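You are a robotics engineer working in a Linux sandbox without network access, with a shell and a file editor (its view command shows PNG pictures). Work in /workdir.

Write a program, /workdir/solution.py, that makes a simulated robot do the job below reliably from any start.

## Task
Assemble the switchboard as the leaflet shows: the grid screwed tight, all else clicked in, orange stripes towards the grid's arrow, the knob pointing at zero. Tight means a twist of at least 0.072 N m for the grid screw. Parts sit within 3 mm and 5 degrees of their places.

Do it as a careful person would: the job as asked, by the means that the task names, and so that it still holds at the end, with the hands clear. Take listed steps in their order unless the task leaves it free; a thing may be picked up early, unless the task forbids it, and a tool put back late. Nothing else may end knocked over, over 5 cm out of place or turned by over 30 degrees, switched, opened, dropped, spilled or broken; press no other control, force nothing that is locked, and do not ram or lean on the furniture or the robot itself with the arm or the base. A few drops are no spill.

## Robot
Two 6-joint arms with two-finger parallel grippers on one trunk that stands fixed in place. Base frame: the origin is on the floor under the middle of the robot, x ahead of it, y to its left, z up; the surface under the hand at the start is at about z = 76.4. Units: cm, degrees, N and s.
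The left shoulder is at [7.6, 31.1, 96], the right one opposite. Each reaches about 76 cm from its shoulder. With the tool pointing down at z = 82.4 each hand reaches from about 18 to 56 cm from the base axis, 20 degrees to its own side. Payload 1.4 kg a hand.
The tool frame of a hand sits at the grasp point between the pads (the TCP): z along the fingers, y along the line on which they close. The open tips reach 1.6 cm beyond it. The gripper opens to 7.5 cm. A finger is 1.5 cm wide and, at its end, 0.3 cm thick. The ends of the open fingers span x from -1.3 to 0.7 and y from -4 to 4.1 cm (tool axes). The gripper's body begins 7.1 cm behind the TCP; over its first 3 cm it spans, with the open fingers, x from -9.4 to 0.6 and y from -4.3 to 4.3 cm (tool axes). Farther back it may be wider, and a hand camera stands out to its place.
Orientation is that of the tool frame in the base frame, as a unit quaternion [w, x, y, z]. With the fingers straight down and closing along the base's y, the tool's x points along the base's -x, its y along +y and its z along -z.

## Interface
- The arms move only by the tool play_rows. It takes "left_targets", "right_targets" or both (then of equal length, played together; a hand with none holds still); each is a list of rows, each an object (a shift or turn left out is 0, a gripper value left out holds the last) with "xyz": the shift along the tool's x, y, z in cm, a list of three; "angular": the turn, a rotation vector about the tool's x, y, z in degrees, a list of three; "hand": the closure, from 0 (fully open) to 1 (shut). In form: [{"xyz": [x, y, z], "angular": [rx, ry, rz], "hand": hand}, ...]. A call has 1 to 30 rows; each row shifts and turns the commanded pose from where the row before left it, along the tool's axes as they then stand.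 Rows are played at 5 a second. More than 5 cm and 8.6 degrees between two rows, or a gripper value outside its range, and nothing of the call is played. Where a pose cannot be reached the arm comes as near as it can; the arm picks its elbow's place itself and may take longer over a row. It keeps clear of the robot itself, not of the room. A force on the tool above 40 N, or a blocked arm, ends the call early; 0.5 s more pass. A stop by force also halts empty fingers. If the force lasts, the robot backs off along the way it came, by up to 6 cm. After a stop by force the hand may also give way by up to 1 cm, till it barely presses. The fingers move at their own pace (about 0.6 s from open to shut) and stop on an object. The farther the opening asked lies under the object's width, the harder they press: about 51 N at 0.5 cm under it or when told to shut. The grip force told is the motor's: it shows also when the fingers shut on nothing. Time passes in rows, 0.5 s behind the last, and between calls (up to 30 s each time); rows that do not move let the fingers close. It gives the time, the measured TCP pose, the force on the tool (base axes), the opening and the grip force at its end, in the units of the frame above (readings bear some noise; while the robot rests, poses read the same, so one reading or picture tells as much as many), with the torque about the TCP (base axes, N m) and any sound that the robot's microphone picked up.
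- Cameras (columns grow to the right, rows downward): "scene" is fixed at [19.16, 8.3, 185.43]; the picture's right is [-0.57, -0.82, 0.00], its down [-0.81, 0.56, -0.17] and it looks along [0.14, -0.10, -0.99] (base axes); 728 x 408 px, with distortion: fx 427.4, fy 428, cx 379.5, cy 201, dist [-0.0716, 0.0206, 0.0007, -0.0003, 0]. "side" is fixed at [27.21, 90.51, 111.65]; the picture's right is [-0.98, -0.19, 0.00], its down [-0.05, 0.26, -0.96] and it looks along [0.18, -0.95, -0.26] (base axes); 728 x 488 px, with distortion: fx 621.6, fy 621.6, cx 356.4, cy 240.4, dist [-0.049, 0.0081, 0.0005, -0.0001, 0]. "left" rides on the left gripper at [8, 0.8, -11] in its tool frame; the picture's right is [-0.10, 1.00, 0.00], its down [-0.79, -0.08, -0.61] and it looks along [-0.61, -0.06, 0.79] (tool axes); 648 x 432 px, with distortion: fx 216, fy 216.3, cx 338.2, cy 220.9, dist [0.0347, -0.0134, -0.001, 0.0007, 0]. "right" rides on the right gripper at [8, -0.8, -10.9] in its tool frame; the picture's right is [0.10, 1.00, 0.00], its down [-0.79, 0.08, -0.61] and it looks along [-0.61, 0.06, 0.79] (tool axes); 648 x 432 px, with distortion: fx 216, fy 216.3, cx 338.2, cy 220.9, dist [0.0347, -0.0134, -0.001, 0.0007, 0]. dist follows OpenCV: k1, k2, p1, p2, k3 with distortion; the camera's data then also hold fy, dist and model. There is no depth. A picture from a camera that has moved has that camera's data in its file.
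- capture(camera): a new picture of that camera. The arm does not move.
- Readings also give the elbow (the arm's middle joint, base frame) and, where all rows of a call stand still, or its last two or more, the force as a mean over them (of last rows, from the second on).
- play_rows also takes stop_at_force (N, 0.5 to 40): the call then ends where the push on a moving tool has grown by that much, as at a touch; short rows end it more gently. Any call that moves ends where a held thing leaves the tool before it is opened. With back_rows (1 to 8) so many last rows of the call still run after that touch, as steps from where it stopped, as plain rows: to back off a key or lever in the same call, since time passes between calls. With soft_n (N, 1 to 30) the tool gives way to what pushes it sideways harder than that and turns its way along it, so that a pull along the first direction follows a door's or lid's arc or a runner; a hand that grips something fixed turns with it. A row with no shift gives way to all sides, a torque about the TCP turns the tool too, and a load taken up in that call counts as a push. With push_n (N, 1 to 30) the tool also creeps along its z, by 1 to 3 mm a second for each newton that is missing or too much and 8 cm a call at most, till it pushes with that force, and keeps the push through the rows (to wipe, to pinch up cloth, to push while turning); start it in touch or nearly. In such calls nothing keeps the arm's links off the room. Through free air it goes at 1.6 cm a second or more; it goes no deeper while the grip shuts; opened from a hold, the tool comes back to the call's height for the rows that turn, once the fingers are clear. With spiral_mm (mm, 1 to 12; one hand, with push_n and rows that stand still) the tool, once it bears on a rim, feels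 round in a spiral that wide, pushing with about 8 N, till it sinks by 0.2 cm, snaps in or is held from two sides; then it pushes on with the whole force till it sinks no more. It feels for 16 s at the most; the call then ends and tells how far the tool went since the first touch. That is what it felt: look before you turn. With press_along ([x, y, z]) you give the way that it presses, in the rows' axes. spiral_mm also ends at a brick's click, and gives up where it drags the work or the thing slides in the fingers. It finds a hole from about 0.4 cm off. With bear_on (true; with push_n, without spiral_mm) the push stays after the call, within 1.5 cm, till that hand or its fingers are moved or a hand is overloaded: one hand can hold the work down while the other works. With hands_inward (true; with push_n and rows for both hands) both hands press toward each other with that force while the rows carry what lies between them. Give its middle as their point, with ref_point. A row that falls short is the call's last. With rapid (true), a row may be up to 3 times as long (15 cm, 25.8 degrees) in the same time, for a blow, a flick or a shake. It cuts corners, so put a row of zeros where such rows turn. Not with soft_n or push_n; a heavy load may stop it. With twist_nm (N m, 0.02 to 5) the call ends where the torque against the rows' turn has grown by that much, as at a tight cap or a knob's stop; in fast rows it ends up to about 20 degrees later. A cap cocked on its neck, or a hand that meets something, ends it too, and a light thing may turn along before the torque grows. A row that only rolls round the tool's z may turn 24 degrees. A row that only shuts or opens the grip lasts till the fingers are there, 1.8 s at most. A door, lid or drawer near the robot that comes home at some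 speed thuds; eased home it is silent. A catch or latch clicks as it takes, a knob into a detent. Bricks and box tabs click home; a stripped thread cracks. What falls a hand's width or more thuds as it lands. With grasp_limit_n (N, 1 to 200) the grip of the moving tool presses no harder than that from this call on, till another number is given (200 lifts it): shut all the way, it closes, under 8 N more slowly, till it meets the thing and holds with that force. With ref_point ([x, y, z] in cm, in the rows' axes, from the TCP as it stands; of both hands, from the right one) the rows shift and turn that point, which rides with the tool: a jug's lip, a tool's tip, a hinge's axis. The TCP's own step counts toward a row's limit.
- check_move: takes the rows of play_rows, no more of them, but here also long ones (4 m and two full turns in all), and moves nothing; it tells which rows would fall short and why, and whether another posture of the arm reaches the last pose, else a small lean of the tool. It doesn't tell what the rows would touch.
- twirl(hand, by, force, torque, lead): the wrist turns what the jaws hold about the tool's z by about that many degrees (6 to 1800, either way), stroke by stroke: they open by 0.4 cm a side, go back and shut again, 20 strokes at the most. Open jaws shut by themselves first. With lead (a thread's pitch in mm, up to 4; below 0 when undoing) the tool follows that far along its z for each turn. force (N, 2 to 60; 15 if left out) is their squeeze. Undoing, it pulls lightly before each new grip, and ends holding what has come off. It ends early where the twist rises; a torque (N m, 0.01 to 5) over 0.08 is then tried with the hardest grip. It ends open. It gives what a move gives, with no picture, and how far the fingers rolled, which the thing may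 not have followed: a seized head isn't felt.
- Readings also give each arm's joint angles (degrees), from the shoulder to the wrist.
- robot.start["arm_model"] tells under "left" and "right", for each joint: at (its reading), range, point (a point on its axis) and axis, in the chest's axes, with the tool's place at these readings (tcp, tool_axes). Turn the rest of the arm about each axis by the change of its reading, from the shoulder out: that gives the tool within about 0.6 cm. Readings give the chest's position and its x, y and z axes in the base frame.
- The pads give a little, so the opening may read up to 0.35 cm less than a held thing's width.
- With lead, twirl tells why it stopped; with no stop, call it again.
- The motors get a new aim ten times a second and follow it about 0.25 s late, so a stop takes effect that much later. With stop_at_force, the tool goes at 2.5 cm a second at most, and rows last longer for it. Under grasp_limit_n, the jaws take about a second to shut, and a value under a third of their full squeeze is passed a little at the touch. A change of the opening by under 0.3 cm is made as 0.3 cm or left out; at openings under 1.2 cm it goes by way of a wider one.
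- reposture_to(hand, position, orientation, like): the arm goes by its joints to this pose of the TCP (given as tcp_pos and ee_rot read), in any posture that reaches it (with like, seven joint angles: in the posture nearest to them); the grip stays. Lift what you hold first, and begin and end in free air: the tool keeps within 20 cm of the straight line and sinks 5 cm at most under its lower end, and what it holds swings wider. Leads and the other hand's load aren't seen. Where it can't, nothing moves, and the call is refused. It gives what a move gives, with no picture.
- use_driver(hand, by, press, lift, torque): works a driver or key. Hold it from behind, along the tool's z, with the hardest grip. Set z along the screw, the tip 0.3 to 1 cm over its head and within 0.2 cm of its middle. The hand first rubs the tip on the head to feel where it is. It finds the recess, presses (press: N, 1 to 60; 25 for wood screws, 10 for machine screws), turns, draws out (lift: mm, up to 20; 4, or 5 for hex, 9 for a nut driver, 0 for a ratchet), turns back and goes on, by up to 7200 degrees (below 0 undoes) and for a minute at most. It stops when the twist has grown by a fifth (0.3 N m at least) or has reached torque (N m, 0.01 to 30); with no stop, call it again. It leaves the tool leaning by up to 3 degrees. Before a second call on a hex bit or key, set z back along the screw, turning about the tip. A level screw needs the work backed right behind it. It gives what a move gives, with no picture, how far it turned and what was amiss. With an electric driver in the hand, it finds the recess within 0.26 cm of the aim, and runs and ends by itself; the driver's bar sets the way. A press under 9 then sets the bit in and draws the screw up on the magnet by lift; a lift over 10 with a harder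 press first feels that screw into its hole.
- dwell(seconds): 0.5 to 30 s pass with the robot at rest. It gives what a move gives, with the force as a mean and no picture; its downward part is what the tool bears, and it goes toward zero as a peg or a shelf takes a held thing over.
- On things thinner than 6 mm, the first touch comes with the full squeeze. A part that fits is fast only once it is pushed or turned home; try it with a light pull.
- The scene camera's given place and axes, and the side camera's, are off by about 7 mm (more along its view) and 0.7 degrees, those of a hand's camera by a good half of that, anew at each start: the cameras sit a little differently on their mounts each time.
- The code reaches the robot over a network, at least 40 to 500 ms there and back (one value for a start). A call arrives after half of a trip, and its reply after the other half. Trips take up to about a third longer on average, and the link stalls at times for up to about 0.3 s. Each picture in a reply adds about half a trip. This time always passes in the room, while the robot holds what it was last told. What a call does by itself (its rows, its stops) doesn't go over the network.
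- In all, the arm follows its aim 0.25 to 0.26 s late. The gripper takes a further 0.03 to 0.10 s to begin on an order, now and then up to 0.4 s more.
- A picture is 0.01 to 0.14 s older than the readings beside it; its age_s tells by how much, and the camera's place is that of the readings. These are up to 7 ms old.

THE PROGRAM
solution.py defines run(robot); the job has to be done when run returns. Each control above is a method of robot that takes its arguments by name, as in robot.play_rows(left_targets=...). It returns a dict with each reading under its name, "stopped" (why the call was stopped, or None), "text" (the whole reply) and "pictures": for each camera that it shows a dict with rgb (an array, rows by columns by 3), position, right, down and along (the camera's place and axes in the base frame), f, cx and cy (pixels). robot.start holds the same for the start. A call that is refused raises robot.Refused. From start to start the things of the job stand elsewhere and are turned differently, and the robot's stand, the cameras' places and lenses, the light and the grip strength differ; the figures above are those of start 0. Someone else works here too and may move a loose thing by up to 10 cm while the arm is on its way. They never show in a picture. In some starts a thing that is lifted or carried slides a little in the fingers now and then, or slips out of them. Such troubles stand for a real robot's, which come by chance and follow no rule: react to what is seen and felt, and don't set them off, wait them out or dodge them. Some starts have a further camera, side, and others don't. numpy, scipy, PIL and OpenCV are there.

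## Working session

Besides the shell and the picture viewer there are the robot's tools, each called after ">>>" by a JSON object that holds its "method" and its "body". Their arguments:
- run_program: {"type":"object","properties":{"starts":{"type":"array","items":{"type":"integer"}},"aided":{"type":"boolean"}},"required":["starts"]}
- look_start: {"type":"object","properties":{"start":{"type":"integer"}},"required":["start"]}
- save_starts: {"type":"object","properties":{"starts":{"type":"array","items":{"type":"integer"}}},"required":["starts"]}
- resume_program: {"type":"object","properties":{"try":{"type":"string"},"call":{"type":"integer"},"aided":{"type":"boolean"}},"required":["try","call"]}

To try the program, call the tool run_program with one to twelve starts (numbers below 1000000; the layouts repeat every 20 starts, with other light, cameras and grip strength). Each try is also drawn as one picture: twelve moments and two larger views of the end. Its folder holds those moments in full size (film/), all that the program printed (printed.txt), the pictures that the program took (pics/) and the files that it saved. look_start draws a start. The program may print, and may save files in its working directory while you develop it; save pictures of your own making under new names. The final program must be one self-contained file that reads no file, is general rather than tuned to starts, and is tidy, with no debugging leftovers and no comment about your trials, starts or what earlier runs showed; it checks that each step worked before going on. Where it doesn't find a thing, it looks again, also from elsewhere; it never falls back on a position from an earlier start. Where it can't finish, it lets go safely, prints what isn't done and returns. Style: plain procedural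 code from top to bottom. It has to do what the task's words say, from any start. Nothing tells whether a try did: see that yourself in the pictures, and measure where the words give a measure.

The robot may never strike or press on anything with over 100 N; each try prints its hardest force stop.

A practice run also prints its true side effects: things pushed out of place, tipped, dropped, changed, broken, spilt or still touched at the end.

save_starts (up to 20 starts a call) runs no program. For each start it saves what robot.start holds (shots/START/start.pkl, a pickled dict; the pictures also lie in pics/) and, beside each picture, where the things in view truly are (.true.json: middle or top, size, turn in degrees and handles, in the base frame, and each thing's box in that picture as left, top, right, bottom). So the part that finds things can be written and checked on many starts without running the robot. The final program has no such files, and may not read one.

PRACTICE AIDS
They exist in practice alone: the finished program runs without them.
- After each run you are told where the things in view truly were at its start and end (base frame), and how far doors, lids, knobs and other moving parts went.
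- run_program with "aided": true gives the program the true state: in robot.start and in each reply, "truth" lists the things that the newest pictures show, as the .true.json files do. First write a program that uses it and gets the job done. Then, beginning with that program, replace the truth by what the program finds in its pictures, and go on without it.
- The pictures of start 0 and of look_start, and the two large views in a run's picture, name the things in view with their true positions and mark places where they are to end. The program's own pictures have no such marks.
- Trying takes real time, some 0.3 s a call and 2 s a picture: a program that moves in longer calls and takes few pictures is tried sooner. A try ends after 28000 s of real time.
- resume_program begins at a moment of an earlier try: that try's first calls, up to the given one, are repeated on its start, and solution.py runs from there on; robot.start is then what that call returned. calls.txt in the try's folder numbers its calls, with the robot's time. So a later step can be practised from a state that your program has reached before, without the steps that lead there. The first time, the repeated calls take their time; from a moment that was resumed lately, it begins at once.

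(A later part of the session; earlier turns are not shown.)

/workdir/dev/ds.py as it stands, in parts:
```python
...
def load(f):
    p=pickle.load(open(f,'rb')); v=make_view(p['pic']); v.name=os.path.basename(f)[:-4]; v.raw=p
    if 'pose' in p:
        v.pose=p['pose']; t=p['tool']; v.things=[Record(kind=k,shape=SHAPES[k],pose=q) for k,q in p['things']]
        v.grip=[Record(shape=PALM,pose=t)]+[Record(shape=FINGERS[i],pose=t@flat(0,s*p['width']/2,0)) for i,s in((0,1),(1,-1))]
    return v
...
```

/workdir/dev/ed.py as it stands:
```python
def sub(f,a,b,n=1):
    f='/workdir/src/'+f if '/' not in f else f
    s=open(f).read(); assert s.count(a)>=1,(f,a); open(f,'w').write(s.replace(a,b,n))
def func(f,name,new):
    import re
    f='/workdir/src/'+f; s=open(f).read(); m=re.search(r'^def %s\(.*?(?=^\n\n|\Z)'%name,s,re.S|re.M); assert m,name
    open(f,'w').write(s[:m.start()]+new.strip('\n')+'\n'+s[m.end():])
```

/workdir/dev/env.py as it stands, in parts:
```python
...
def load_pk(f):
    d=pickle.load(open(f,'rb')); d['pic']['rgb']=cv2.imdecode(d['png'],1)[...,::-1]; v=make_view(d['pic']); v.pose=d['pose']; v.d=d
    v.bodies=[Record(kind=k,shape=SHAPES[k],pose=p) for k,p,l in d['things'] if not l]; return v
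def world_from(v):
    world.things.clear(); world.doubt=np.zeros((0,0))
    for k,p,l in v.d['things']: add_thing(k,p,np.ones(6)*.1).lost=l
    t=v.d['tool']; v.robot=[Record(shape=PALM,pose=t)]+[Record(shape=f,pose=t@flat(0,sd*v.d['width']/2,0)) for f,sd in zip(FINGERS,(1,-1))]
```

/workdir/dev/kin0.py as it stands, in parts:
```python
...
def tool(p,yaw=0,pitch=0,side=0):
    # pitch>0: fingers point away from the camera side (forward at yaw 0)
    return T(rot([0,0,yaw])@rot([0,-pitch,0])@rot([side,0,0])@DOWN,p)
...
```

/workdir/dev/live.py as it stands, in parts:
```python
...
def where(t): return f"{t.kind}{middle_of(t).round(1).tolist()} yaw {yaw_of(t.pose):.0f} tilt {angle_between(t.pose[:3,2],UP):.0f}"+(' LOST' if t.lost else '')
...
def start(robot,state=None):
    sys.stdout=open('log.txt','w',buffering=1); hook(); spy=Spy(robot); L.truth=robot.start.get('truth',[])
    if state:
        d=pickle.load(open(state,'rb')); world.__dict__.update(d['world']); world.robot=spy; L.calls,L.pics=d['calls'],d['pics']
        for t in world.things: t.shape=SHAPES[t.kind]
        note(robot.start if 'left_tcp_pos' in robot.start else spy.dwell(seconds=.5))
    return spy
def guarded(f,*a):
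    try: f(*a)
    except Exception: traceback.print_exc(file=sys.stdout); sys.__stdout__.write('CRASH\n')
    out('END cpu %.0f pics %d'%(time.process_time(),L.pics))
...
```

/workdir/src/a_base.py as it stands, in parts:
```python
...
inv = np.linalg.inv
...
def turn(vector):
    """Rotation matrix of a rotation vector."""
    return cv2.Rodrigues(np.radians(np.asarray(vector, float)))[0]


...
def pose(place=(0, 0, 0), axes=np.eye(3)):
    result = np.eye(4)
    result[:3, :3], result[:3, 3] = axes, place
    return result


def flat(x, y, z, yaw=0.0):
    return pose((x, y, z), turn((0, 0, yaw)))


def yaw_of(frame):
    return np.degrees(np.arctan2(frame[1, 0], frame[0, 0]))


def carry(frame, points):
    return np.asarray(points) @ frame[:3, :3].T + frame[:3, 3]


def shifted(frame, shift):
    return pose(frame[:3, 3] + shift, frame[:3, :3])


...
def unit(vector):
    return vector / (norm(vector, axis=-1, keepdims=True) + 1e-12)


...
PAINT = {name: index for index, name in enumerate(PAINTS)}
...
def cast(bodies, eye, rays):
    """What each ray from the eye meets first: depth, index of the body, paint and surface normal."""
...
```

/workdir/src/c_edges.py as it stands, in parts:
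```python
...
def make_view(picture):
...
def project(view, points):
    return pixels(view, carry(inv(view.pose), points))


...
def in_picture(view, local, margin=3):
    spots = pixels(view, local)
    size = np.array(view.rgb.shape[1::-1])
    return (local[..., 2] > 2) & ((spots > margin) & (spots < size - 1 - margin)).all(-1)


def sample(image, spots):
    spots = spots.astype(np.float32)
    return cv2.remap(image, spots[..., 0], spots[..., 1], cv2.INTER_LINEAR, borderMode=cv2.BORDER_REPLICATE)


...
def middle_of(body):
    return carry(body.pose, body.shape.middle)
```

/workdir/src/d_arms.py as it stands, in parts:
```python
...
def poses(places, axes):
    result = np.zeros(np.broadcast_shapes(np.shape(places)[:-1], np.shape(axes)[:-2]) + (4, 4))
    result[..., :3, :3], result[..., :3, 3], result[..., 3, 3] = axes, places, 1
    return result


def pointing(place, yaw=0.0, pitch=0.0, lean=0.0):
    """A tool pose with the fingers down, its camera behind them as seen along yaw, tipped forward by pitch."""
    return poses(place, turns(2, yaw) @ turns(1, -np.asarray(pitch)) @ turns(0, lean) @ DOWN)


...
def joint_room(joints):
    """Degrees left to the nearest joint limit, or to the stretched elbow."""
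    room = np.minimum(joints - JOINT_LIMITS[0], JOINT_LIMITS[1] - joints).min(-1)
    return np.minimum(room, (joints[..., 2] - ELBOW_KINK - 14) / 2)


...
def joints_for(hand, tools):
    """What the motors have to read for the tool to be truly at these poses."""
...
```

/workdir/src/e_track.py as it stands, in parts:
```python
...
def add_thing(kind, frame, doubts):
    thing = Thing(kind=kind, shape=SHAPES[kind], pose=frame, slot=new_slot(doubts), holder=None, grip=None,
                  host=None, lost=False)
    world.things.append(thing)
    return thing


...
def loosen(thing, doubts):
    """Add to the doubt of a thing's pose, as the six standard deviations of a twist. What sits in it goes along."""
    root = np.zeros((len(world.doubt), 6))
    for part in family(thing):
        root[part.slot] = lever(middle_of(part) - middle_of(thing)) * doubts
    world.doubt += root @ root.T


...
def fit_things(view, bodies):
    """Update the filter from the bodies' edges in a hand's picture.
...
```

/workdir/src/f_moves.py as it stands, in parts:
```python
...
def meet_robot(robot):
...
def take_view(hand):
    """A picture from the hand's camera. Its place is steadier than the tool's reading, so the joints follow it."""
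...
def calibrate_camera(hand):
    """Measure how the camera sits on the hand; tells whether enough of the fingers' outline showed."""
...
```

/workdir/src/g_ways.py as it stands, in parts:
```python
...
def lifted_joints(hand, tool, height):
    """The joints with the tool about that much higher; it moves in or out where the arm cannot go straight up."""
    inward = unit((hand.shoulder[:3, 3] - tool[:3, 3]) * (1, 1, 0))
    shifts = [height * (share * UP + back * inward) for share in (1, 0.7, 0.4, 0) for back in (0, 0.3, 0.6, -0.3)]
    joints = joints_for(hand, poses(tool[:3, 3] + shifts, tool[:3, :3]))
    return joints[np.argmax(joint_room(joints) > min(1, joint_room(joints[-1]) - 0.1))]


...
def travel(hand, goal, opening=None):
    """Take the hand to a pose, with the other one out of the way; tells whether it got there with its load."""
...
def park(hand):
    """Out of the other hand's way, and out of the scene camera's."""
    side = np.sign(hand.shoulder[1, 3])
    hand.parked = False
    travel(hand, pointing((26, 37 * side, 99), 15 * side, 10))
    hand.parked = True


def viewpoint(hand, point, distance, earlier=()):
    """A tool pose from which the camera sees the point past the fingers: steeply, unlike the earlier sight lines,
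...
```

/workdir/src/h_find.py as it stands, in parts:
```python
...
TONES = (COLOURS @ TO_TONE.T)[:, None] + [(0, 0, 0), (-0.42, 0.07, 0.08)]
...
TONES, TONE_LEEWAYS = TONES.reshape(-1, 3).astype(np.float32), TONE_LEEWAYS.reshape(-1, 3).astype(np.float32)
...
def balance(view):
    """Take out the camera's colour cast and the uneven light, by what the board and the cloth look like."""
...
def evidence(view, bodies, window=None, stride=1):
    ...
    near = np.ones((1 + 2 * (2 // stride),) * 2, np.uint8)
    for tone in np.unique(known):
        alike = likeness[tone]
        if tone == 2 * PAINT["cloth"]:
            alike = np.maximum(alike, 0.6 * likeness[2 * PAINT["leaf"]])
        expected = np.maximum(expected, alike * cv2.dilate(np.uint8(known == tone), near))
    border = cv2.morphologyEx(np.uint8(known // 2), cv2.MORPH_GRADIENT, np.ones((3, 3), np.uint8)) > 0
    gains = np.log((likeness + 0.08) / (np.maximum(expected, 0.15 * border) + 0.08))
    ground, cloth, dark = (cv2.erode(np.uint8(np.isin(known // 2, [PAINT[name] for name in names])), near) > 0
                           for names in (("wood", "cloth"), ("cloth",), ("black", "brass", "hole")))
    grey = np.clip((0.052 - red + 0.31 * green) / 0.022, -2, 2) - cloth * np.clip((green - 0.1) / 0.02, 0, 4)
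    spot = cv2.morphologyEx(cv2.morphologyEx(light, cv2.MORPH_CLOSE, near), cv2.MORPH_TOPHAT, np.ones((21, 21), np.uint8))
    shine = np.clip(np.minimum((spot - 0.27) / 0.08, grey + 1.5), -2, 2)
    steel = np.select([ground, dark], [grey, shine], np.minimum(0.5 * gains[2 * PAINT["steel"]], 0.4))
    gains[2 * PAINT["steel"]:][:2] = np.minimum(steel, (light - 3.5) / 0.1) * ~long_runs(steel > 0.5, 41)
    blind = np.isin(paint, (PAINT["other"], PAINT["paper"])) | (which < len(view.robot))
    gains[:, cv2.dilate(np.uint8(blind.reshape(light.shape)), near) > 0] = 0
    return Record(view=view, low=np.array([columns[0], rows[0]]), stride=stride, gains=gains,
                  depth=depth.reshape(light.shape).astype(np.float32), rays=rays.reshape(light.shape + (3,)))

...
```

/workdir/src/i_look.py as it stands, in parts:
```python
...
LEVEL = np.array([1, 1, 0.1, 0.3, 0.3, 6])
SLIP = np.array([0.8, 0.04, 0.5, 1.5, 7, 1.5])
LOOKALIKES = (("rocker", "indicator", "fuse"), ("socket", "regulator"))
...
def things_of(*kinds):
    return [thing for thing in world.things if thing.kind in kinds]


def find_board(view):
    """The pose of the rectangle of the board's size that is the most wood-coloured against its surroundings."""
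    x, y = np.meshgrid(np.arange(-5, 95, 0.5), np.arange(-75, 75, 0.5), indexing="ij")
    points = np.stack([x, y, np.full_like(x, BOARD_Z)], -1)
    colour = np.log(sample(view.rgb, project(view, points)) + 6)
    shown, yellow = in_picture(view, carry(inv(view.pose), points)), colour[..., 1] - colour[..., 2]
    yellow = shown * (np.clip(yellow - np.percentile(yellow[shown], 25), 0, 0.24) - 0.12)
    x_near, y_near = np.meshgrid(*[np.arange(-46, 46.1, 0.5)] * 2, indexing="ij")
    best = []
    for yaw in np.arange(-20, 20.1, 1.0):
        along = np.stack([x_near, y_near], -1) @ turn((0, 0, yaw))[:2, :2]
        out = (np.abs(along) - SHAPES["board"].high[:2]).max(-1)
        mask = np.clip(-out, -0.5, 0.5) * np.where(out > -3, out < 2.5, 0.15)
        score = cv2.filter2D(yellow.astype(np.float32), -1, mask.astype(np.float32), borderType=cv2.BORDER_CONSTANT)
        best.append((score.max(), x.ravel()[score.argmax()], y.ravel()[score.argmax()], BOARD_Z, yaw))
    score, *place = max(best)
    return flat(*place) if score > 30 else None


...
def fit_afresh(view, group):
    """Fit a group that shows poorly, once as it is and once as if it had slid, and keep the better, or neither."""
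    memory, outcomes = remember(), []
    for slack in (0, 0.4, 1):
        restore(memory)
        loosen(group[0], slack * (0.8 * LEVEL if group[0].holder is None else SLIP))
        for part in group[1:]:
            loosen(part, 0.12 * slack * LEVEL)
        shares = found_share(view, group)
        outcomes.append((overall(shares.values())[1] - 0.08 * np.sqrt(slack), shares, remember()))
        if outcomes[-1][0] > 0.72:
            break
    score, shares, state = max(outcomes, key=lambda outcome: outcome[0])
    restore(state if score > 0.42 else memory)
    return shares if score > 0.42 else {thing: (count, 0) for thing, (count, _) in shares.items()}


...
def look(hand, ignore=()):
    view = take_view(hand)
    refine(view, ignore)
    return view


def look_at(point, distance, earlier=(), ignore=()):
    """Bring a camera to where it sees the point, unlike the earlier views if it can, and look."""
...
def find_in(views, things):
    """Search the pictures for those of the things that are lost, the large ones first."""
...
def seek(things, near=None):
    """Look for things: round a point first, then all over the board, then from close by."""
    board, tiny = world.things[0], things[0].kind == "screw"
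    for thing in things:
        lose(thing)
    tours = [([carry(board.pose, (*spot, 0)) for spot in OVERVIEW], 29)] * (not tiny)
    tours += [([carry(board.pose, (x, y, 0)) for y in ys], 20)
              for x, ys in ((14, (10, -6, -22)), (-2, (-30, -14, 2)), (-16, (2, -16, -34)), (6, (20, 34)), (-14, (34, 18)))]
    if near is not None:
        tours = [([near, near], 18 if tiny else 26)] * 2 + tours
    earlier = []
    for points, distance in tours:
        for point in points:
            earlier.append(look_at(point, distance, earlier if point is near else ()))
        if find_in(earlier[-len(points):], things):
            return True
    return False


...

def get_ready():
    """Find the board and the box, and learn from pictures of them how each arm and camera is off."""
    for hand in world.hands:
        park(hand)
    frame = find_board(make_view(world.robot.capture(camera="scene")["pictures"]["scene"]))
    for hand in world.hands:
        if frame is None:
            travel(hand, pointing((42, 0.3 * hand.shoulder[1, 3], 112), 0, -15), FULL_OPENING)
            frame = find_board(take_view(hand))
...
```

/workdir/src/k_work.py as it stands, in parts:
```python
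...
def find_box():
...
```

```bash
cd /workdir; grep -h -B1 -A1 "at its end" runs/033_start0/log.txt | head -12 | cut -c1-260; python - <<'E'
import pickle,numpy as np
s=pickle.load(open('/workdir/shots/0/start.pkl','rb'))
m=s['arm_model']['left']; print(m['at'],m['range'])
E
./fn joint_room joints_for rows_through play between slide settle; sed -n 30,75p src/d_arms.py
```

```text
  190 c86     take True w 1.3 g 50.5 slip [-0.14  0.    0.02 -0.14 -0.09 -0.09]  TRUE d[-0.13  0.03  0.09] yaw 0 tilt 0
  192 c87         said: left hand out of reach, approached as far as the arm can: row 2 (row 2: joint 4 at its end (1 is at the shoulder); short by 0.7 cm and 2.0 degrees)
  193 c88         said: left hand out of reach, approached as far as the arm can: row 1 (row 1: joint 4 at its end (1 is at the shoulder); short by 0.7 cm and 0.0 degrees)
  194 c89         said: left hand out of reach, approached as far as the arm can: row 1 (row 1: joint 4 at its end (1 is at the shoulder); short by 0.8 cm and 0.0 degrees)
  194 c89         travel FAILED left
--
  224 c113    take True w 1.3 g 51.1 slip [ 0.13  0.    0.01  0.24 -0.   -0.09]  TRUE d[-0.1   0.01  0.01] yaw 0 tilt 0
  226 c114        said: left hand out of reach, approached as far as the arm can: row 2 (row 2: joint 4 at its end (1 is at the shoulder); short by 1.5 cm and 3.0 degrees)
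  226 c115        said: left hand out of reach, approached as far as the arm can: row 1 (row 1: joint 4 at its end (1 is at the shoulder); short by 1.7 cm and 5.0 degrees)
  229 c116        said: left hand out of reach, approached as far as the arm can: row 7 (row 7: joint 4 at its end (1 is at the shoulder); short by 1.0 cm and 0.0 degrees)
  229 c116        travel FAILED left
[-34.9, 4.62, 0.0, 96.52, 78.62, 90.25, -34.86] [[-148.0, 173.0], [-88.0, 118.0], [0.0, 0.0], [2.0, 175.0], [-88.0, 88.0], [2.0, 178.0], [-118.0, 118.0]]
def joint_room(joints):
    """Degrees left to the nearest joint limit, or to the stretched elbow."""
    room = np.minimum(joints - JOINT_LIMITS[0], JOINT_LIMITS[1] - joints).min(-1)
    return np.minimum(room, (joints[..., 2] - ELBOW_KINK - 14) / 2)

def joints_for(hand, tools):
    """What the motors have to read for the tool to be truly at these poses."""
    error, tools = hand.error, np.asarray(tools)
    tools = poses(tools[..., :3, 3] - error[17:20], turn(-error[20:23]) @ tools[..., :3, :3])
    wanted = arm_joints(inv(nudged(hand.shoulder, error[6:12])) @ tools)
    joints = wanted - joint_errors(error, wanted - joint_errors(error, wanted - error[:6]))
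    return np.where(wanted[..., 2:3] < ELBOW_KINK + 1, wanted, joints)

def rows_through(hand, joints):
    rows, last = [], hand.shoulder @ arm_pose(hand.joints)
    for frame in hand.shoulder @ arm_pose(np.array(joints)):
        for stop in between(last, frame, 4.9, 8.5):
            step = inv(last) @ stop
            rows.append(dict(xyz=step[:3, 3].tolist(), angular=turn_vector(step).tolist()))
            last = stop
    return rows

def play(hand, rows, **options):
    """Plays rows; tells whether they all ran."""
    for first in range(0, len(rows), 30):
        try:
            reply = note(world.robot.play_rows(**{hand.name + "_targets": rows[first:first + 30]}, **options))
        except world.robot.Refused:
            return False
        if reply["stopped"] or "out of reach" in reply["text"]:
            world.stop = reply["text"]
            return False
    return True

def between(start, end, step=4.5, swing=8.0):
    """Poses along the straight way from one pose to another, the first left out."""
    twist = twist_between(start, end)
    count = int(max(1, np.ceil(max(norm(twist[:3]) / step, norm(twist[3:]) / swing))))
    return [nudged(start, twist * (index + 1) / count) for index in range(count)]

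def slide(hand, *tools, step=4.5, swing=8.0, **options):
    """Move the tool straight through these true poses, unless that would stretch the arm; tells whether it got there."""
    way = [tool_of(hand)]
    for tool in tools:
        way += between(way[-1], tool, step, swing)
    joints, world.stop = joints_for(hand, way[1:]), ""
    if joint_room(joints[-1]) < min(-2, joint_room(hand.joints) - 0.5):
        return False
    return play(hand, rows_through(hand, joints), **options)

def settle(hand, tool, within=0.07, tries=4):
    """The joints' friction leaves the tool a little off its aim: close the gap. Tells whether nothing was in the way."""
    for _ in range(tries):
        miss = twist_between(tool_of(hand), tool)
        if norm(miss[:3]) < within and norm(miss[3:]) < 8 * within:
            break
        if not slide(hand, tool) or norm(hand.force) > 22:
            return False
    return True

def poses(places, axes):
    result = np.zeros(np.broadcast_shapes(np.shape(places)[:-1], np.shape(axes)[:-2]) + (4, 4))
    result[..., :3, :3], result[..., :3, 3], result[..., 3, 3] = axes, places, 1
    return result


def pointing(place, yaw=0.0, pitch=0.0, lean=0.0):
    """A tool pose with the fingers down, its camera behind them as seen along yaw, tipped forward by pitch."""
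    return poses(place, turns(2, yaw) @ turns(1, -np.asarray(pitch)) @ turns(0, lean) @ DOWN)


def link_angles(joints):
    return np.cumsum(joints[..., 1:4], -1) - (0, ELBOW_KINK, 0)


def arm_links(joints):
    """The elbow and the two wrist joints, from the shoulder."""
    angles, lengths = np.radians(link_angles(joints)), (UPPER_ARM, FOREARM, WRIST)
    out, up = SHOULDER_OUT + np.cumsum(np.sin(angles) * lengths, -1), np.cumsum(np.cos(angles) * lengths, -1)
    swivel = np.radians(joints[..., :1])
    return np.stack([out * np.cos(swivel), out * np.sin(swivel), up], -1)


def arm_pose(joints):
    axes = (turns(2, joints[..., 0]) @ turns(1, link_angles(joints)[..., 2]) @ turns(0, joints[..., 4])
            @ turns(2, joints[..., 5]))
    return poses(arm_links(joints)[..., 2, :] + axes @ WRIST_TO_TCP, axes)


def arm_joints(tools):
    """The joints for tool poses given from the shoulder; where the arm is too short, the elbow reads below 14."""
    wrist = tools[..., :3, 3] - tools[..., :3, :3] @ WRIST_TO_TCP
    swivel = np.degrees(np.arctan2(wrist[..., 1], wrist[..., 0]))
    axes = turns(2, -swivel) @ tools[..., :3, :3]
    slope = np.arctan2(axes[..., 0, 2], axes[..., 2, 2]) % (2 * np.pi)
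    out = norm(wrist[..., :2], axis=-1) - SHOULDER_OUT - WRIST * np.sin(slope)
    up = wrist[..., 2] - WRIST * np.cos(slope)
    bend = np.arccos(np.clip((out ** 2 + up ** 2 - UPPER_ARM ** 2 - FOREARM ** 2) / (2 * UPPER_ARM * FOREARM), -1, 1))
    shoulder = np.degrees(np.arctan2(out, up) - np.arctan2(FOREARM * np.sin(bend), UPPER_ARM + FOREARM * np.cos(bend)))
    elbow = np.degrees(bend) + ELBOW_KINK
    return np.stack([swivel, shoulder, elbow, np.degrees(slope) - shoulder - elbow,
                     -np.degrees(np.arcsin(np.clip(axes[..., 1, 2], -1, 1))),
                     np.degrees(np.arctan2(axes[..., 1, 0], axes[..., 1, 1]))], -1)


def joint_room(joints):
```

```bash
cd /workdir; grep -n "c8[3-9] \|c9[0-3] \|plan" runs/033_start0/log.txt | cut -c1-170 | head -16; sed -n 85,90p runs/033_start0/calls.txt | cut -c1-400; ./fn take put_home fit_part set_down let_go
```

```text
52:  172 c73     plan left HOME cost 1.3 tilt 5 hold 6 w1.3 open 2.9 pad [0.15 1.35] away [0.  0.  3.5]
55:  190 c86       . p39 l gri:632/1.0
56:  190 c86     take True w 1.3 g 50.5 slip [-0.14  0.    0.02 -0.14 -0.09 -0.09]  TRUE d[-0.13  0.03  0.09] yaw 0 tilt 0
57:  192 c87         said: left hand out of reach, approached as far as the arm can: row 2 (row 2: joint 4 at its end (1 is at the shoulder); short by 0.7 cm and 2.0 degr
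58:  193 c88         said: left hand out of reach, approached as far as the arm can: row 1 (row 1: joint 4 at its end (1 is at the shoulder); short by 0.7 cm and 0.0 degr
59:  194 c89         said: left hand out of reach, approached as far as the arm can: row 1 (row 1: joint 4 at its end (1 is at the shoulder); short by 0.8 cm and 0.0 degr
60:  194 c89         travel FAILED left
61:  194 c89       line_up False off [13.56 24.52  5.6   0.21 -2.71  1.95]  TRUE d[-0.06  0.09 -0.03] yaw 2 tilt 4
62:  194 c89     put_home False off [13.56 24.52  5.6   0.21 -2.71  1.95]  TRUE d[-0.06  0.09 -0.03] yaw 2 tilt 4
63:  197 c92       . p40 l gri:624/1.0
68:  206 c100    plan left HOME cost 1.7 tilt 11 hold 12 w1.3 open 2.9 pad [0.15 1.35] away [0.  0.  3.5]
91:  243 c127    plan left HOME cost 1.8 tilt 11 hold 12 w1.3 open 2.9 pad [0.15 1.35] away [0.  0.  3.5]
85 190.1 s play_rows
86 190.3 s capture
87 192.4 s play_rows
88 193.3 s play_rows
89 194.3 s play_rows
90 195.6 s play_rows
def take(part, plan):
    """Come to the part with an eye on it, grip it and lift it. Tells whether it is held as planned."""
    hand, planned = plan.hand, part.pose

    def aim(share):
        tools = [part.pose @ plan.grip, shifted(planned @ plan.grip, twist_between(planned, part.pose, plan.centre)[:3])]
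        return shifted(tools[int(joint_room(joints_for(hand, tools[0])) < 0.5)], share * plan.away)

    def come(share):
        if not settle(hand, aim(share), 0.2, 2) or not sight(hand, part):
            return False
        moved = twist_between(planned, part.pose, plan.centre)
        return norm(moved[:3]) < 0.9 and norm(moved[3:]) < 14 and (share < 1 or not plan.home or faces_right(part, world.view))

    if not travel(hand, aim(1), plan.opening):
        return False
    if not (come(1) and come(0.35) and slide(hand, aim(0), step=0.5) and settle(hand, aim(0), 0.06, 2)):
        slide(hand, shifted(planned @ plan.grip, plan.away))
        return False
    set_opening(hand, 0, grasp_limit_n=200)
    tool = tool_of(hand)
    if abs(hand.width - plan.width + 0.07) > 0.35 and not (part.kind == "screw" and not plan.home and 0.15 < hand.width < 1.8):
        set_opening(hand, plan.opening)
        slide(hand, shifted(tool, plan.away), step=1.5)
        return False
    slip = twist_between(inv(plan.grip), inv(tool) @ part.pose, plan.centre) * (1, 0, 1, 0, 1, 0)
    set_holder(part, hand)
    part.grip, hand.held_width = nudged(plan.hold, slip, carry(plan.hold, plan.centre)), hand.width
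    put(part, tool @ part.grip, (0.07, 0.03, 0.07, 0.8, 1.5, 1.0))
    slide(hand, shifted(tool, plan.away), step=0.8)
    return not let_fall(hand) and (part.kind == "screw" or sight(hand, part))

def put_home(part, plan):
    """Seat a held part and let go of it; tells whether it sits there."""
    hand = plan.hand
    for _ in range(3):
        if not line_up(part, plan):
            return False
        if lower_in(part, plan):
            let_go(hand, loose_opening(plan.width))
            part.host, part.seat = part.base, part.seat @ plan.spin
            put(part, seat_of(part), (0.05, 0.05, 0.03, 0.3, 0.3, 0.5))
            return click_in(part, hand) if part.kind in TOPS else part.kind == "screw" or sight(hand, part)
        slide(hand, shifted(tool_of(hand), (ENTRIES[part.kind][0] + 1.5) * UP), step=0.8)
        if let_fall(hand):
            return False
        loosen(part, (0.1, 0.02, 0.1, 1, 4, 1))
    return False

def fit_part(part):
    """Get a part into its seat, by way of other places where it lies awkwardly or is out of reach."""
    failures = 0
    for _ in range(10):
        if part.base.lost and not find_box() or not locate(part):
            failures += 3
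        else:
            plan, origin = plan_move(part, seat_of(part), 0.5 * failures), part.pose
            taken = plan is not None and take(part, plan)
            if taken and plan.home and put_home(part, plan):
                return True
            part.host = None
            failures += not taken or plan.home
            if part.holder is not None:
                set_down(part, plan, origin)
        if failures > MOST_FAILURES:
            break
    return False

def set_down(part, plan, origin):
    """Put a held part where the plan says, or else back where it came from, and let it come to rest."""
    hand = plan.hand
    tool, rest = (origin @ plan.grip, origin) if plan.release is None else (plan.release, plan.rest)
    floor = carry(rest, part.shape.corners)[:, 2].min()
    if travel(hand, shifted(tool, 3.5 * UP)):
        look(hand)
        lowest = carry(tool @ part.grip, part.shape.corners)[:, 2].min()
        tool = shifted(tool, max(floor - lowest + 0.04, -0.3 * (part.kind != "screw")) * UP)
        slide(hand, shifted(tool, 0.8 * UP), step=1.0)
        settle(hand, shifted(tool, 0.8 * UP), 0.15, 1)
        slide(hand, tool, step=0.4)
    elif hand.held is not None:
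        press(hand, 3, 6)
    if hand.held is not None:
        let_go(hand, min(hand.held_width + 1.2, FULL_OPENING))
        put(part, rest, np.array([0.4, 0.4, 0.05, 1, 1, 5]))

def let_go(hand, opening):
    """Open the fingers and rise; the part stays where it is."""
    if hand.held is not None:
        set_holder(hand.held, None)
    set_opening(hand, opening)
    slide(hand, shifted(tool_of(hand), 1.2 * UP), shifted(tool_of(hand), 3.5 * UP), step=1.2)
```

```bash
cd /workdir/dev; python - <<'E'
from env import *
np.set_printoptions(suppress=True,precision=1,linewidth=200)
for s,ns in ((0,(39,40)),):
  for n in ns:
    d=pickle.load(open(f'/workdir/runs/033_start{s}/p{n:03d}.pk','rb')); print(d['joints'][0],d['tool'][:3,3])
    b=pickle.loads(d['before']); h=b['world']['hands'][0]
    t=d['tool']
    for z in (0,1.5,3,5,7,10,14): print(z,lifted_joints(h,t,z),joints_for(h,shifted(t,z*UP)))
E
grep -h "out of reach" ../runs/0[23]*/log.txt | sed 's/.*(row [0-9]*: //' | cut -c1-60 | sed 's/; short.*//' | sort | uniq -c
```

```text
[-5.5 66.1 35.3 75.9 -5.9 86.1] [57.9 31.1 83.8]
0 [-5.3 65.5 36.5 75.3 -6.  86.2] [-5.3 65.5 36.5 75.3 -6.  86.2]
1.5 [-5.4 66.1 32.  79.3 -6.  86.2] [-5.4 66.1 32.  79.3 -6.  86.2]
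3 [-5.4 67.9 24.9 84.5 -6.  86.2] [-5.4 67.9 24.9 84.5 -6.  86.2]
5 [-5.4 72.1 13.8 94.8 -6.2 84.8] [-5.4 72.1 13.8 94.8 -6.2 84.8]
7 [-5.7 58.  35.  84.4 -6.  85.8] [-5.4 70.  13.8 96.8 -6.2 84.7]
10 [-5.9 57.  30.  90.5 -6.  85.7] [-5.4 67.  13.8 99.8 -6.2 84.7]
14 [-6.8 37.9 54.8 84.9 -6.  84.7] [ -5.5  63.3  13.8 103.6  -6.2  84.6]
[-5.6 66.4 34.7 76.4 -5.8 85.9] [57.8 30.9 83.8]
0 [-5.6 65.9 35.7 76.  -5.8 85.9] [-5.6 65.9 35.7 76.  -5.8 85.9]
1.5 [-5.6 66.6 30.8 80.1 -5.8 85.9] [-5.6 66.6 30.8 80.1 -5.8 85.9]
3 [-5.6 69.  22.6 85.9 -5.8 85.9] [-5.6 69.  22.6 85.9 -5.8 85.9]
5 [-5.6 71.9 13.8 95.1 -6.  84.5] [-5.6 71.9 13.8 95.1 -6.  84.5]
7 [-5.9 58.5 33.9 85.2 -5.8 85.6] [-5.6 69.9 13.8 97.1 -6.  84.5]
10 [-6.1 57.8 28.3 91.5 -5.8 85.4] [ -5.7  66.9  13.8 100.1  -6.   84.4]
14 [-7.1 38.2 54.2 85.4 -5.8 84.4] [ -5.7  63.2  13.8 103.9  -6.   84.4]
     10 joint 4 at its end (1 is at the shoulder)
```

```bash
cd /workdir/dev; python - <<'E'
from ed import *
sub('g_ways.py','''    joints = joints_for(hand, poses(tool[:3, 3] + shifts, tool[:3, :3]))
    return joints[np.argmax(joint_room(joints) > min(1, joint_room(joints[-1]) - 0.1))]''','''    joints = joints_for(hand, poses(tool[:3, 3] + shifts[:-3], tool[:3, :3]))
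    return joints[np.argmax(joint_room(joints) > min(2.5, joint_room(joints[-1]) - 0.1))]''')
sub('g_ways.py','for share in (1, 0.7, 0.4, 0) for back in (0, 0.3, 0.6, -0.3)]','for share in (1, 0.7, 0.4, 0) for back in (0, 0.3, 0.6, -0.3)]')
sub('h_find.py','''    ground, cloth, dark = (cv2.erode(np.uint8(np.isin(known // 2, [PAINT[name] for name in names])), near) > 0
                           for names in (("wood", "cloth"), ("cloth",), ("black", "brass", "hole")))
''','''    ground, cloth, dark = (cv2.erode(np.uint8(np.isin(known // 2, [PAINT[name] for name in names])), near) > 0
                           for names in (("wood", "cloth"), ("cloth",), ("black", "brass", "hole")))
    dark &= np.array([body.shape in (SHAPES["box"], SHAPES["grid"]) for body in view.robot + bodies])[which].reshape(dark.shape)
''')
func('i_look.py','find_board','''
def find_board(views):
    """The pose of the rectangle of the board's size that is the most wood-coloured against its surroundings."""
    x, y = np.meshgrid(np.arange(-5, 95, 0.5), np.arange(-75, 75, 0.5), indexing="ij")
    points, yellows, counts = np.stack([x, y, np.full_like(x, BOARD_Z)], -1), 0, 0.2
    for view in views:
        colour, rays = np.log(sample(view.rgb, project(view, points)) + 6), points - view.pose[:3, 3]
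        shown, yellow = in_picture(view, carry(inv(view.pose), points)), colour[..., 1] - colour[..., 2]
        if len(views) > 1:
            shown &= (unit(rays)[..., 2] < -0.4) & (cast(view.robot, view.pose[:3, 3], rays.reshape(-1, 3))[0] > 1).reshape(x.shape)
        cloth = np.percentile(yellow[shown], 25) if len(views) == 1 else TONES[2 * PAINT["cloth"], 2]
        yellows, counts = yellows + shown * (np.clip(yellow - cloth, 0, 0.24) - 0.12), counts + shown
    x_near, y_near = np.meshgrid(*[np.arange(-46, 46.1, 0.5)] * 2, indexing="ij")
    best = []
    for yaw in np.arange(-20, 20.1, 0.5):
        along = np.stack([x_near, y_near], -1) @ turn((0, 0, yaw))[:2, :2]
        out = (np.abs(along) - SHAPES["board"].high[:2]).max(-1)
        mask = np.clip(-out, -0.5, 0.5) * np.where(out > -3, out < 2.5, 0.15)
        score = cv2.filter2D(np.float32(yellows / counts), -1, np.float32(mask), borderType=cv2.BORDER_CONSTANT)
        best.append((score.max(), x.ravel()[score.argmax()], y.ravel()[score.argmax()], BOARD_Z, yaw))
    score, *place = max(best)
    return flat(*place) if score > 25 else None
''')
E
grep -n "^class Record\|^Record" -A3 ../src/a_base.py; ./../fn solid cast make_view; cat > t48.py <<'E'
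from env import *
np.set_printoptions(suppress=True,precision=2,linewidth=200)
for s in (0,1,4,9,15,19):
    fs=sorted(glob.glob(f'/workdir/runs/033_start{s}/p*.pk')); V=[]
    for f in fs[:14]:
        v=load_pk(f); world_from(v); 
        if not world.things[2].lost: break
        balance(v); V.append(v)
    t0=time.time(); fr=find_board(V[-8:]); b=V[-1].d['things'][1][1]
    print(s,len(V),(inv(flat(*b[:3,3],yaw_of(b)))@fr)[:2,3],round(yaw_of(fr)-yaw_of(b),2),'%.1fs'%(time.time()-t0))
E
python t48.py
```

```text
def solid(*pieces):
    corners = np.vstack([p.corners for p in pieces])
    low, high = corners.min(0), corners.max(0)
    counts = [len(p.planes) for p in pieces]
    return Record(pieces=pieces, corners=corners, low=low, high=high, middle=(low + high) / 2,
                  radius=norm(high - low) / 2, planes=np.vstack([p.planes for p in pieces]).astype(np.float32),
                  first=np.cumsum([0] + counts[:-1]), owner=np.repeat(np.arange(len(pieces)), counts),
                  paints=np.array([p.paint for p in pieces]), edges=np.vstack([p.edges for p in pieces]),
                  beside=np.vstack([p.beside for p in pieces]))

def cast(bodies, eye, rays):
    """What each ray from the eye meets first: depth, index of the body, paint and surface normal."""
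    depth, which = np.full(len(rays), np.inf), np.full(len(rays), -1)
    paint, normal = np.full(len(rays), PAINT["other"]), np.tile(UP, (len(rays), 1))
    for index, body in enumerate(bodies):
        shape, axes = body.shape, body.pose[:3, :3]
        origin, local = (eye - body.pose[:3, 3]) @ axes, rays @ axes + 1e-9
        a, b = (shape.low - origin) / local, (shape.high - origin) / local
        near, far = np.minimum(a, b).max(1), np.maximum(a, b).min(1)
        some = np.flatnonzero((near <= far) & (far > 0) & (near < depth))
        if not len(some):
            continue
        slope = shape.planes[:, :3] @ local[some].T.astype(np.float32) + np.float32(1e-12)
        reach = -(shape.planes[:, :3] @ origin + shape.planes[:, 3]).astype(np.float32)[:, None] / slope
        entries = np.where(slope < 0, reach, -np.inf)
        enter = np.maximum.reduceat(entries, shape.first)
        leave = np.minimum.reduceat(np.where(slope < 0, np.inf, reach), shape.first)
        enter[(enter > leave) | (enter <= 0)] = np.inf
        met, nearest = enter.argmin(0), enter.min(0)
        hit = nearest < depth[some]
        plane = np.where(shape.owner[:, None] == met[hit], entries[:, hit], -np.inf).argmax(0)
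        some = some[hit]
        depth[some], which[some], paint[some] = nearest[hit], index, shape.paints[met[hit]]
        normal[some] = shape.planes[plane, :3] @ axes.T
    return depth, which, paint, normal

def make_view(picture):
    axes = np.array([picture["right"], picture["down"], picture["along"]], float).T
    u, _, v = np.linalg.svd(axes)
    return Record(rgb=np.asarray(picture["rgb"], np.float32), pose=pose(picture["position"], u @ v),
                  focal=np.array([picture["f"], picture.get("fy", picture["f"])]),
                  centre=np.array([picture["cx"], picture["cy"]]),
                  dist=np.array(picture.get("dist", np.zeros(5)), float))

0 11 [ 5.74 -0.64] 0.41 0.7s
1 14 [ 5.46 -0.11] -0.13 0.7s
4 13 [4.91 0.08] 0.57 0.7s
9 11 [ 5.85 -0.15] 0.36 0.7s
15 11 [ 5.21 -0.57] 0.26 0.7s
19 11 [ 5.54 -0.16] -0.21 0.7s
```

```bash
cd /workdir/dev; python - <<'E'
from ed import *
sub('h_find.py','''[body.shape in (SHAPES["box"], SHAPES["grid"]) for body in view.robot + bodies]''','''[getattr(body, "kind", "") in ("box", "grid") for body in view.robot + bodies]''')
sub('i_look.py','''        loosen(group[0], slack * (0.8 * LEVEL if group[0].holder is None else SLIP))''','''        loosen(group[0], slack * (SLIP if group[0].holder else SLIDE if group[0].kind in ("board", "box") else 0.8 * LEVEL))''')
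sub('i_look.py','''SLIP = np''','''SLIDE = np.array([0.8, 0.8, 0, 0, 0, 4])
SLIP = np''')
sub('i_look.py','''        if find_in(earlier[-len(points):], things):''','''        if find_in(earlier[-max(len(points), 4):], things):''')
func('i_look.py','get_ready','''
def learn_arm(hand, point):
    """Learn how a hand's camera sits, and from pictures of the box near the point how its arm is off."""
    board, box = world.things[:2]
    views = []
    for distance in (25, 22, 24, 20, 26, 23):
        _, tool = viewpoint(hand, point, distance, [unit(point - view.pose[:3, 3]) for view in views])
        if tool is None or not travel(hand, tool, FULL_OPENING):
            continue
        hand.calibrated = hand.calibrated or calibrate_camera(hand)
        if box.lost:
            view = take_view(hand)
            balance(view)
            if find_in([view], [box]):
                put(box, flat(*box.pose[:2, 3], BOARD_Z, yaw_of(box.pose)), (2.5, 2.5, 0.02, 0.05, 0.05, 4))
                fit_things(view, [box])
        views.append(look(hand, [board]))
        if sum(box in view.seen for view in views) >= 3 and hand.calibrated:
            return True
    return False


def get_ready():
    """Find the board and the box, and get to know both arms. Tells whether that has worked."""
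    for hand in world.hands:
        park(hand)
    frame = find_board([make_view(world.robot.capture(camera="scene")["pictures"]["scene"])])
    for hand in world.hands:
        if frame is None:
            travel(hand, pointing((42, 0.3 * hand.shoulder[1, 3], 112), 0, -15), FULL_OPENING)
            frame = find_board([take_view(hand)])
    if frame is None:
        return False
    board, point = add_thing("board", frame, np.zeros(6)), carry(frame, (-5, 0, 0))
    for kind in ("box", "grid", "plate", "driver", "knob", "screw", "screw") + 3 * ("rocker",) + sum(LOOKALIKES, ()):
        add_thing(kind, frame, np.zeros(6)).lost = True
    for hand in sorted(world.hands, key=lambda hand: norm(hand.shoulder[:3, 3] - point)):
        if not learn_arm(hand, point) and not (find_box() and learn_arm(hand, middle_of(world.things[1]))):
            return False
    frame = find_board([look_at(carry(frame, (0, y, 0)), 29, ignore=[board]) for y in (-27, 0, 27)])
    put(board, board.pose if frame is None else frame, (0.6, 0.6, 0.01, 0.03, 0.03, 0.6))
    return True
''')
E
../fn locate box_shows box_share find_box calibrate_camera; cat > ../solution.py <<'E'
import sys; sys.path.insert(0,'/workdir/dev')
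from live import *
def go(spy):
    env.meet_robot(spy)
    if env.get_ready():
        board=world.things[0]
        env.seek([t for t in world.things if t.lost and t.kind!='screw'])
        env.seek(things_of('screw'),carry(board.pose,(15.5,-7,0)))
        out('board',where(board),where(world.things[1]),(inv(world.things[1].pose)@board.pose)[:3,3])
def run(robot): guarded(go,start(robot))
E
```

```text
def locate(part):
    """Make sure where a loose part is and how it lies, searching for it if need be."""
    if not part.lost and inspect(part):
        return True
    return seek([part], middle_of(part)) and inspect(part)

def box_shows(view):
    count, share = box_share(view)
    return count >= 30 and share > 0.42

def box_share(view):
    """How many edge points of the box and its contents the picture should show, and the share of them that it does."""
    return overall(view.shares[part] for part in family(things_of("box")[0]) if part in view.shares)

def find_box():
    box = things_of("box")[0]
    for _ in range(2):
        if seek([box], middle_of(box)) and box_shows(look_at(middle_of(box), 24)):
            return True
    lose(box)
    return False

def calibrate_camera(hand):
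    """Measure how the camera sits on the hand; tells whether enough of the fingers' outline showed."""
    views = []
    for opening in (3.0, 5.0, FULL_OPENING):
        set_opening(hand, opening)
        views.append(take_view(hand))
    hand.mount, world.doubt[hand.slot, hand.slot][MOUNT, MOUNT], share = fit_mount(mean_pose(hand.mounts), views)
    return share > 0.55
```

>>> {"method": "run_program", "body": {"starts": [1,4], "aided": true}}

```text
start 1: the program ran to its end; ended at 103 s after 51 calls; force stops 0; side effects: none; picture: runs/034_start1/film.png
truly, at the start (base frame, cm): surface box middle [39.5, 7.0, 79.1], turned -90.0 degrees; module grid middle [53.0, 31.5, 78.8], turned -90.0 degrees; grid screw middle [63.3, 3.8, 76.7], turned 156.0 degrees; grid screw middle [58.5, -2.2, 78.1], turned -90.0 degrees; rocker switch module middle [38.0, 22.0, 79.0], turned -90.0 degrees; rocker switch module middle [38.0, 27.8, 79.0], turned -90.0 degrees; rocker switch module middle [38.0, 33.6, 79.0], turned -90.0 degrees; rocker switch module middle [38.0, 39.4, 79.0], turned -90.0 degrees; red indicator module middle [39.6, -28.4, 78.5], turned -123.0 degrees; black fuse module middle [26.7, -20.5, 78.2], turned -180.0 degrees; three-pin module middle [24.6, -12.2, 77.8], turned 7.0 degrees; fan regulator module middle [41.2, -22.0, 79.1], turned -90.0 degrees; regulator knob middle [41.0, -10.5, 78.1], turned -90.0 degrees; face plate middle [53.5, -18.5, 78.7], turned -90.0 degrees; switchboard kit board middle [45.0, 7.0, 77.2], turned -90.0 degrees; cross screwdriver middle [52.5, 7.0, 78.8], turned -90.0 degrees
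truly, at the end (base frame, cm): surface box middle [39.5, 7.0, 79.1], turned -90.0 degrees; module grid middle [53.0, 31.5, 78.8], turned -90.0 degrees; grid screw middle [63.3, 3.8, 76.7], turned 156.0 degrees; grid screw middle [58.5, -2.2, 78.1], turned -90.0 degrees; rocker switch module middle [38.0, 22.0, 79.0], turned -90.0 degrees; rocker switch module middle [38.0, 27.8, 79.0], turned -90.0 degrees; rocker switch module middle [38.0, 33.6, 79.0], turned -90.0 degrees; rocker switch module middle [38.0, 39.4, 79.0], turned -90.0 degrees; red indicator module middle [39.6, -28.4, 78.5], turned -123.0 degrees; black fuse module middle [26.7, -20.5, 78.2], turned -180.0 degrees; three-pin module middle [24.6, -12.2, 77.8], turned 7.0 degrees; fan regulator module middle [41.2, -22.0, 79.1], turned -90.0 degrees; regulator knob middle [41.0, -10.5, 78.1], turned -90.0 degrees; face plate middle [53.5, -18.5, 78.7], turned -90.0 degrees; cross screwdriver middle [52.5, 7.0, 78.8], turned -90.0 degrees; switchboard leaflet middle [74.0, 7.0, 89.7], turned -90.0 degrees
truly, parts that move: right tool box catch turns from 0 (shut) to 100 (open) degrees: 0 at the start, 0 to 0 on the way, 0 at the end

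start 4: the program ran to its end; ended at 107 s after 54 calls; force stops 0; side effects: none; picture: runs/034_start4/film.png
truly, at the start (base frame, cm): surface box middle [34.8, 7.4, 79.1], turned -90.0 degrees; module grid middle [48.1, 32.0, 78.8], turned -90.0 degrees; grid screw middle [53.9, 2.7, 78.1], turned -90.0 degrees; grid screw middle [53.9, -1.7, 78.1], turned -90.0 degrees; rocker switch module middle [33.2, 22.3, 79.0], turned -90.0 degrees; rocker switch module middle [33.2, 28.1, 79.0], turned -90.0 degrees; rocker switch module middle [33.1, 33.9, 79.0], turned -90.0 degrees; rocker switch module middle [33.1, 39.7, 79.0], turned -90.0 degrees; red indicator module middle [19.9, -7.5, 77.6], turned 25.0 degrees; black fuse module middle [19.6, -15.1, 77.6], turned -155.0 degrees; three-pin module middle [18.4, -24.4, 77.8], turned 91.0 degrees; fan regulator module middle [36.8, -21.6, 79.1], turned -90.0 degrees; regulator knob middle [26.0, -15.6, 78.1], turned 100.0 degrees; face plate middle [49.1, -18.0, 78.7], turned -90.0 degrees; switchboard kit board middle [40.3, 7.4, 77.2], turned -90.0 degrees; cross screwdriver middle [47.8, 7.4, 78.8], turned -89.0 degrees
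truly, at the end (base frame, cm): surface box middle [34.8, 7.4, 79.1], turned -90.0 degrees; module grid middle [48.1, 32.0, 78.8], turned -90.0 degrees; grid screw middle [53.9, 2.7, 78.1], turned -90.0 degrees; grid screw middle [53.9, -1.7, 78.1], turned -90.0 degrees; rocker switch module middle [33.2, 22.3, 79.0], turned -90.0 degrees; rocker switch module middle [33.2, 28.1, 79.0], turned -90.0 degrees; rocker switch module middle [33.1, 33.9, 79.0], turned -90.0 degrees; rocker switch module middle [33.1, 39.7, 79.0], turned -90.0 degrees; red indicator module middle [19.9, -7.5, 77.6], turned 25.0 degrees; black fuse module middle [19.6, -15.1, 77.6], turned -155.0 degrees; three-pin module middle [18.4, -24.4, 77.8], turned 91.0 degrees; fan regulator module middle [36.8, -21.6, 79.1], turned -90.0 degrees; regulator knob middle [26.0, -15.6, 78.1], turned 100.0 degrees; face plate middle [49.1, -18.0, 78.7], turned -90.0 degrees; cross screwdriver middle [47.8, 7.4, 78.8], turned -89.0 degrees; switchboard leaflet middle [69.0, 7.0, 89.7], turned -90.0 degrees
truly, parts that move: right tool box catch turns from 0 (shut) to 100 (open) degrees: 0 at the start, 0 to 0 on the way, 0 at the end
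```

```bash
cd /workdir; for s in 1 4; do ./lg 034 $s | cut -c1-190; done
```

```text
c10 calibrate left True
c24 calibrate right True
c36 ready True board[44.5, 7.0, 77.2] yaw -1 tilt 0 box[38.9, 6.6, 79.1] yaw -1 tilt 0 [0.36 0.88 0.87 0.18 3.24 -3.14] [-0.01 0.35 0.09 0.16 -1.25 0.13] [-0.57
c36 seek grid plate driver knob rocker rocker rocker rocker indicator fuse socket regulator
c47 seek -> True
c47 grid[52.6, 31.2, 78.9] yaw -1 tilt 1 TRUE d[0.05 0.14 -0.09] yaw -0 tilt 0
c47 plate[52.9, -18.7, 78.6] yaw -0 tilt 1 TRUE d[0.05 0.07 0.17] yaw -0 tilt 0
c47 driver[51.9, 6.8, 78.8] yaw -3 tilt 0 
c47 knob[40.5, -10.7, 78.2] yaw 6 tilt 3 TRUE d[0.01 0.04 -0.03] yaw -0 tilt 0
c47 rocker[37.6, 21.9, 79.0] yaw -1 tilt 2 TRUE d[0.04 0.01 0.01] yaw -0 tilt 0
c47 rocker[37.6, 27.7, 79.0] yaw -1 tilt 2 TRUE d[0.01 0. -0.01] yaw -0 tilt 0
c47 rocker[37.7, 39.2, 79.1] yaw -1 tilt 2 TRUE d[-0.06 0.09 -0.08] yaw -0 tilt 0
c47 rocker[37.7, 33.4, 79.1] yaw -1 tilt 2 TRUE d[-0.03 0.06 -0.07] yaw -0 tilt 0
c47 indicator[38.9, -28.5, 78.8] yaw 146 tilt 91 TRUE d[0.1 -0.03 -0.29] yaw -33 tilt 90
c47 fuse[26.1, -20.6, 78.1] yaw 167 tilt 86 TRUE d[0.1 0.02 0.12] yaw -90 tilt 87
c47 socket[23.9, -12.3, 77.7] yaw 96 tilt 1 TRUE d[0.22 0.05 0.1] yaw 97 tilt 0
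c47 regulator[40.5, -22.2, 79.3] yaw -1 tilt 1 TRUE d[0.14 0.04 -0.18] yaw -0 tilt 0
c47 seek screw screw
c51 seek -> True
c51 screw[58.0, -2.4, 78.1] yaw -0 tilt 0 TRUE d[-0.14 -0.02 0.02] yaw -0 tilt 0
c51 screw[63.7, 4.1, 77.0] yaw -2 tilt 113 TRUE d[-0.98 -0.58 -0.32] yaw -114 tilt 78
c51 board board[44.5, 6.8, 77.2] yaw -0 tilt 0 box[39.0, 6.8, 79.1] yaw -0 tilt 0 [5.59 -0.05 -0.03]
c51 END cpu 31 pics 24
c10 calibrate left True
c27 calibrate right True
c39 ready True board[41.0, 7.0, 77.2] yaw 0 tilt 0 box[35.4, 7.0, 79.1] yaw 0 tilt 0 [0.03 0.61 0.17 -3.7 2.8 1.34] [-0.62 0.38 0.18 0.02 -0.97 0.01] [-0.2 0.63
c39 seek grid plate driver knob rocker rocker rocker rocker indicator fuse socket regulator
c50 seek -> True
c50 grid[48.8, 31.6, 79.0] yaw 0 tilt 1 TRUE d[-0.13 0.2 -0.11] yaw 0 tilt 0
c50 plate[49.6, -18.3, 78.8] yaw 0 tilt 1 TRUE d[0.28 0.13 -0.01] yaw 0 tilt 0
c50 driver[48.2, 7.3, 79.0] yaw -3 tilt 0 
c50 knob[26.5, -15.9, 78.2] yaw -169 tilt 3 TRUE d[0.21 -0.05 -0.09] yaw -170 tilt 0
c50 rocker[33.8, 22.1, 79.1] yaw -0 tilt 2 TRUE d[-0.08 -0.06 -0.04] yaw 0 tilt 0
c50 rocker[33.8, 27.9, 79.1] yaw -1 tilt 2 TRUE d[-0.08 -0.07 -0.03] yaw 0 tilt 0
c50 rocker[33.8, 39.4, 79.2] yaw -0 tilt 2 TRUE d[-0.2 0.01 -0.13] yaw 0 tilt 0
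c50 rocker[33.8, 33.6, 79.1] yaw -0 tilt 2 TRUE d[-0.2 -0.01 -0.09] yaw 0 tilt 0
c50 indicator[20.4, -7.7, 77.8] yaw -65 tilt 84 TRUE d[0.24 -0.12 -0.17] yaw 115 tilt 90
c50 fuse[20.2, -15.2, 77.8] yaw -67 tilt 92 TRUE d[0.13 -0.19 -0.17] yaw -65 tilt 90
c50 socket[18.8, -24.6, 77.9] yaw -180 tilt 1 TRUE d[0.4 -0.16 -0.11] yaw -179 tilt 0
c50 regulator[37.3, -21.9, 79.2] yaw -0 tilt 1 TRUE d[0.28 0.04 -0.09] yaw 0 tilt 0
c50 seek screw screw
c54 seek -> True
c54 screw[54.5, 2.4, 78.1] yaw 0 tilt 0 TRUE d[0.04 0.05 0.03] yaw 0 tilt 0
c54 screw[54.6, -2.0, 78.1] yaw -0 tilt 0 TRUE d[0.02 0.09 0.04] yaw 0 tilt 0
c54 board board[41.0, 7.0, 77.2] yaw 0 tilt 0 box[35.5, 7.1, 79.1] yaw 0 tilt 0 [5.55 -0.12 -0.05]
c54 END cpu 46 pics 26
```

```bash
cd /workdir; for d in runs/033_start* runs/034_start* runs/030* runs/032* runs/026*; do f=$(ls $d/p*.pk | head -1); l=$(ls $d/p*.pk | tail -1); echo $d $(stat -c %y $f | cut -c12-19) $(stat -c %y $l | cut -c12-19) $(stat -c %y $d/film.png | cut -c12-19) $(tail -1 $d/log.txt); done; nproc; free -m | head -2; df -h /workdir | tail -1; du -sh runs
```

```text
runs/033_start0 16:36:28 16:56:53 00:00:00 365 c192 END cpu 114 pics 71
runs/033_start1 16:35:46 16:56:35 00:00:00 401 c155 END cpu 138 pics 70
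runs/033_start15 16:36:33 16:48:47 00:00:00 237 c131 END cpu 82 pics 52
runs/033_start19 16:35:32 16:50:16 00:00:00 263 c115 END cpu 74 pics 47
runs/033_start4 16:35:30 16:46:54 00:00:00 214 c118 END cpu 73 pics 53
runs/033_start9 16:35:29 17:01:21 00:00:00 460 c235 END cpu 165 pics 90
runs/034_start1 17:15:09 17:18:25 00:00:00 103 c51 END cpu 31 pics 24
runs/034_start4 17:15:00 17:18:28 00:00:00 107 c54 END cpu 46 pics 26
runs/030_start3 14:28:10 15:08:56 00:00:00 1763 c952 END cpu 116 pics 209
runs/032_start3 16:13:48 16:23:35 00:00:00 1824 c1006 END cpu 34 pics 212
runs/026_start3 12:09:11 12:44:23 00:00:00 964 c482 END cpu 17 pics 99
2
               total        used        free      shared  buff/cache   available
Mem:            3984         367        3412          13         433        3617
/dev/vda        252G  3.6G   78G   5% /
1.9G	runs
```

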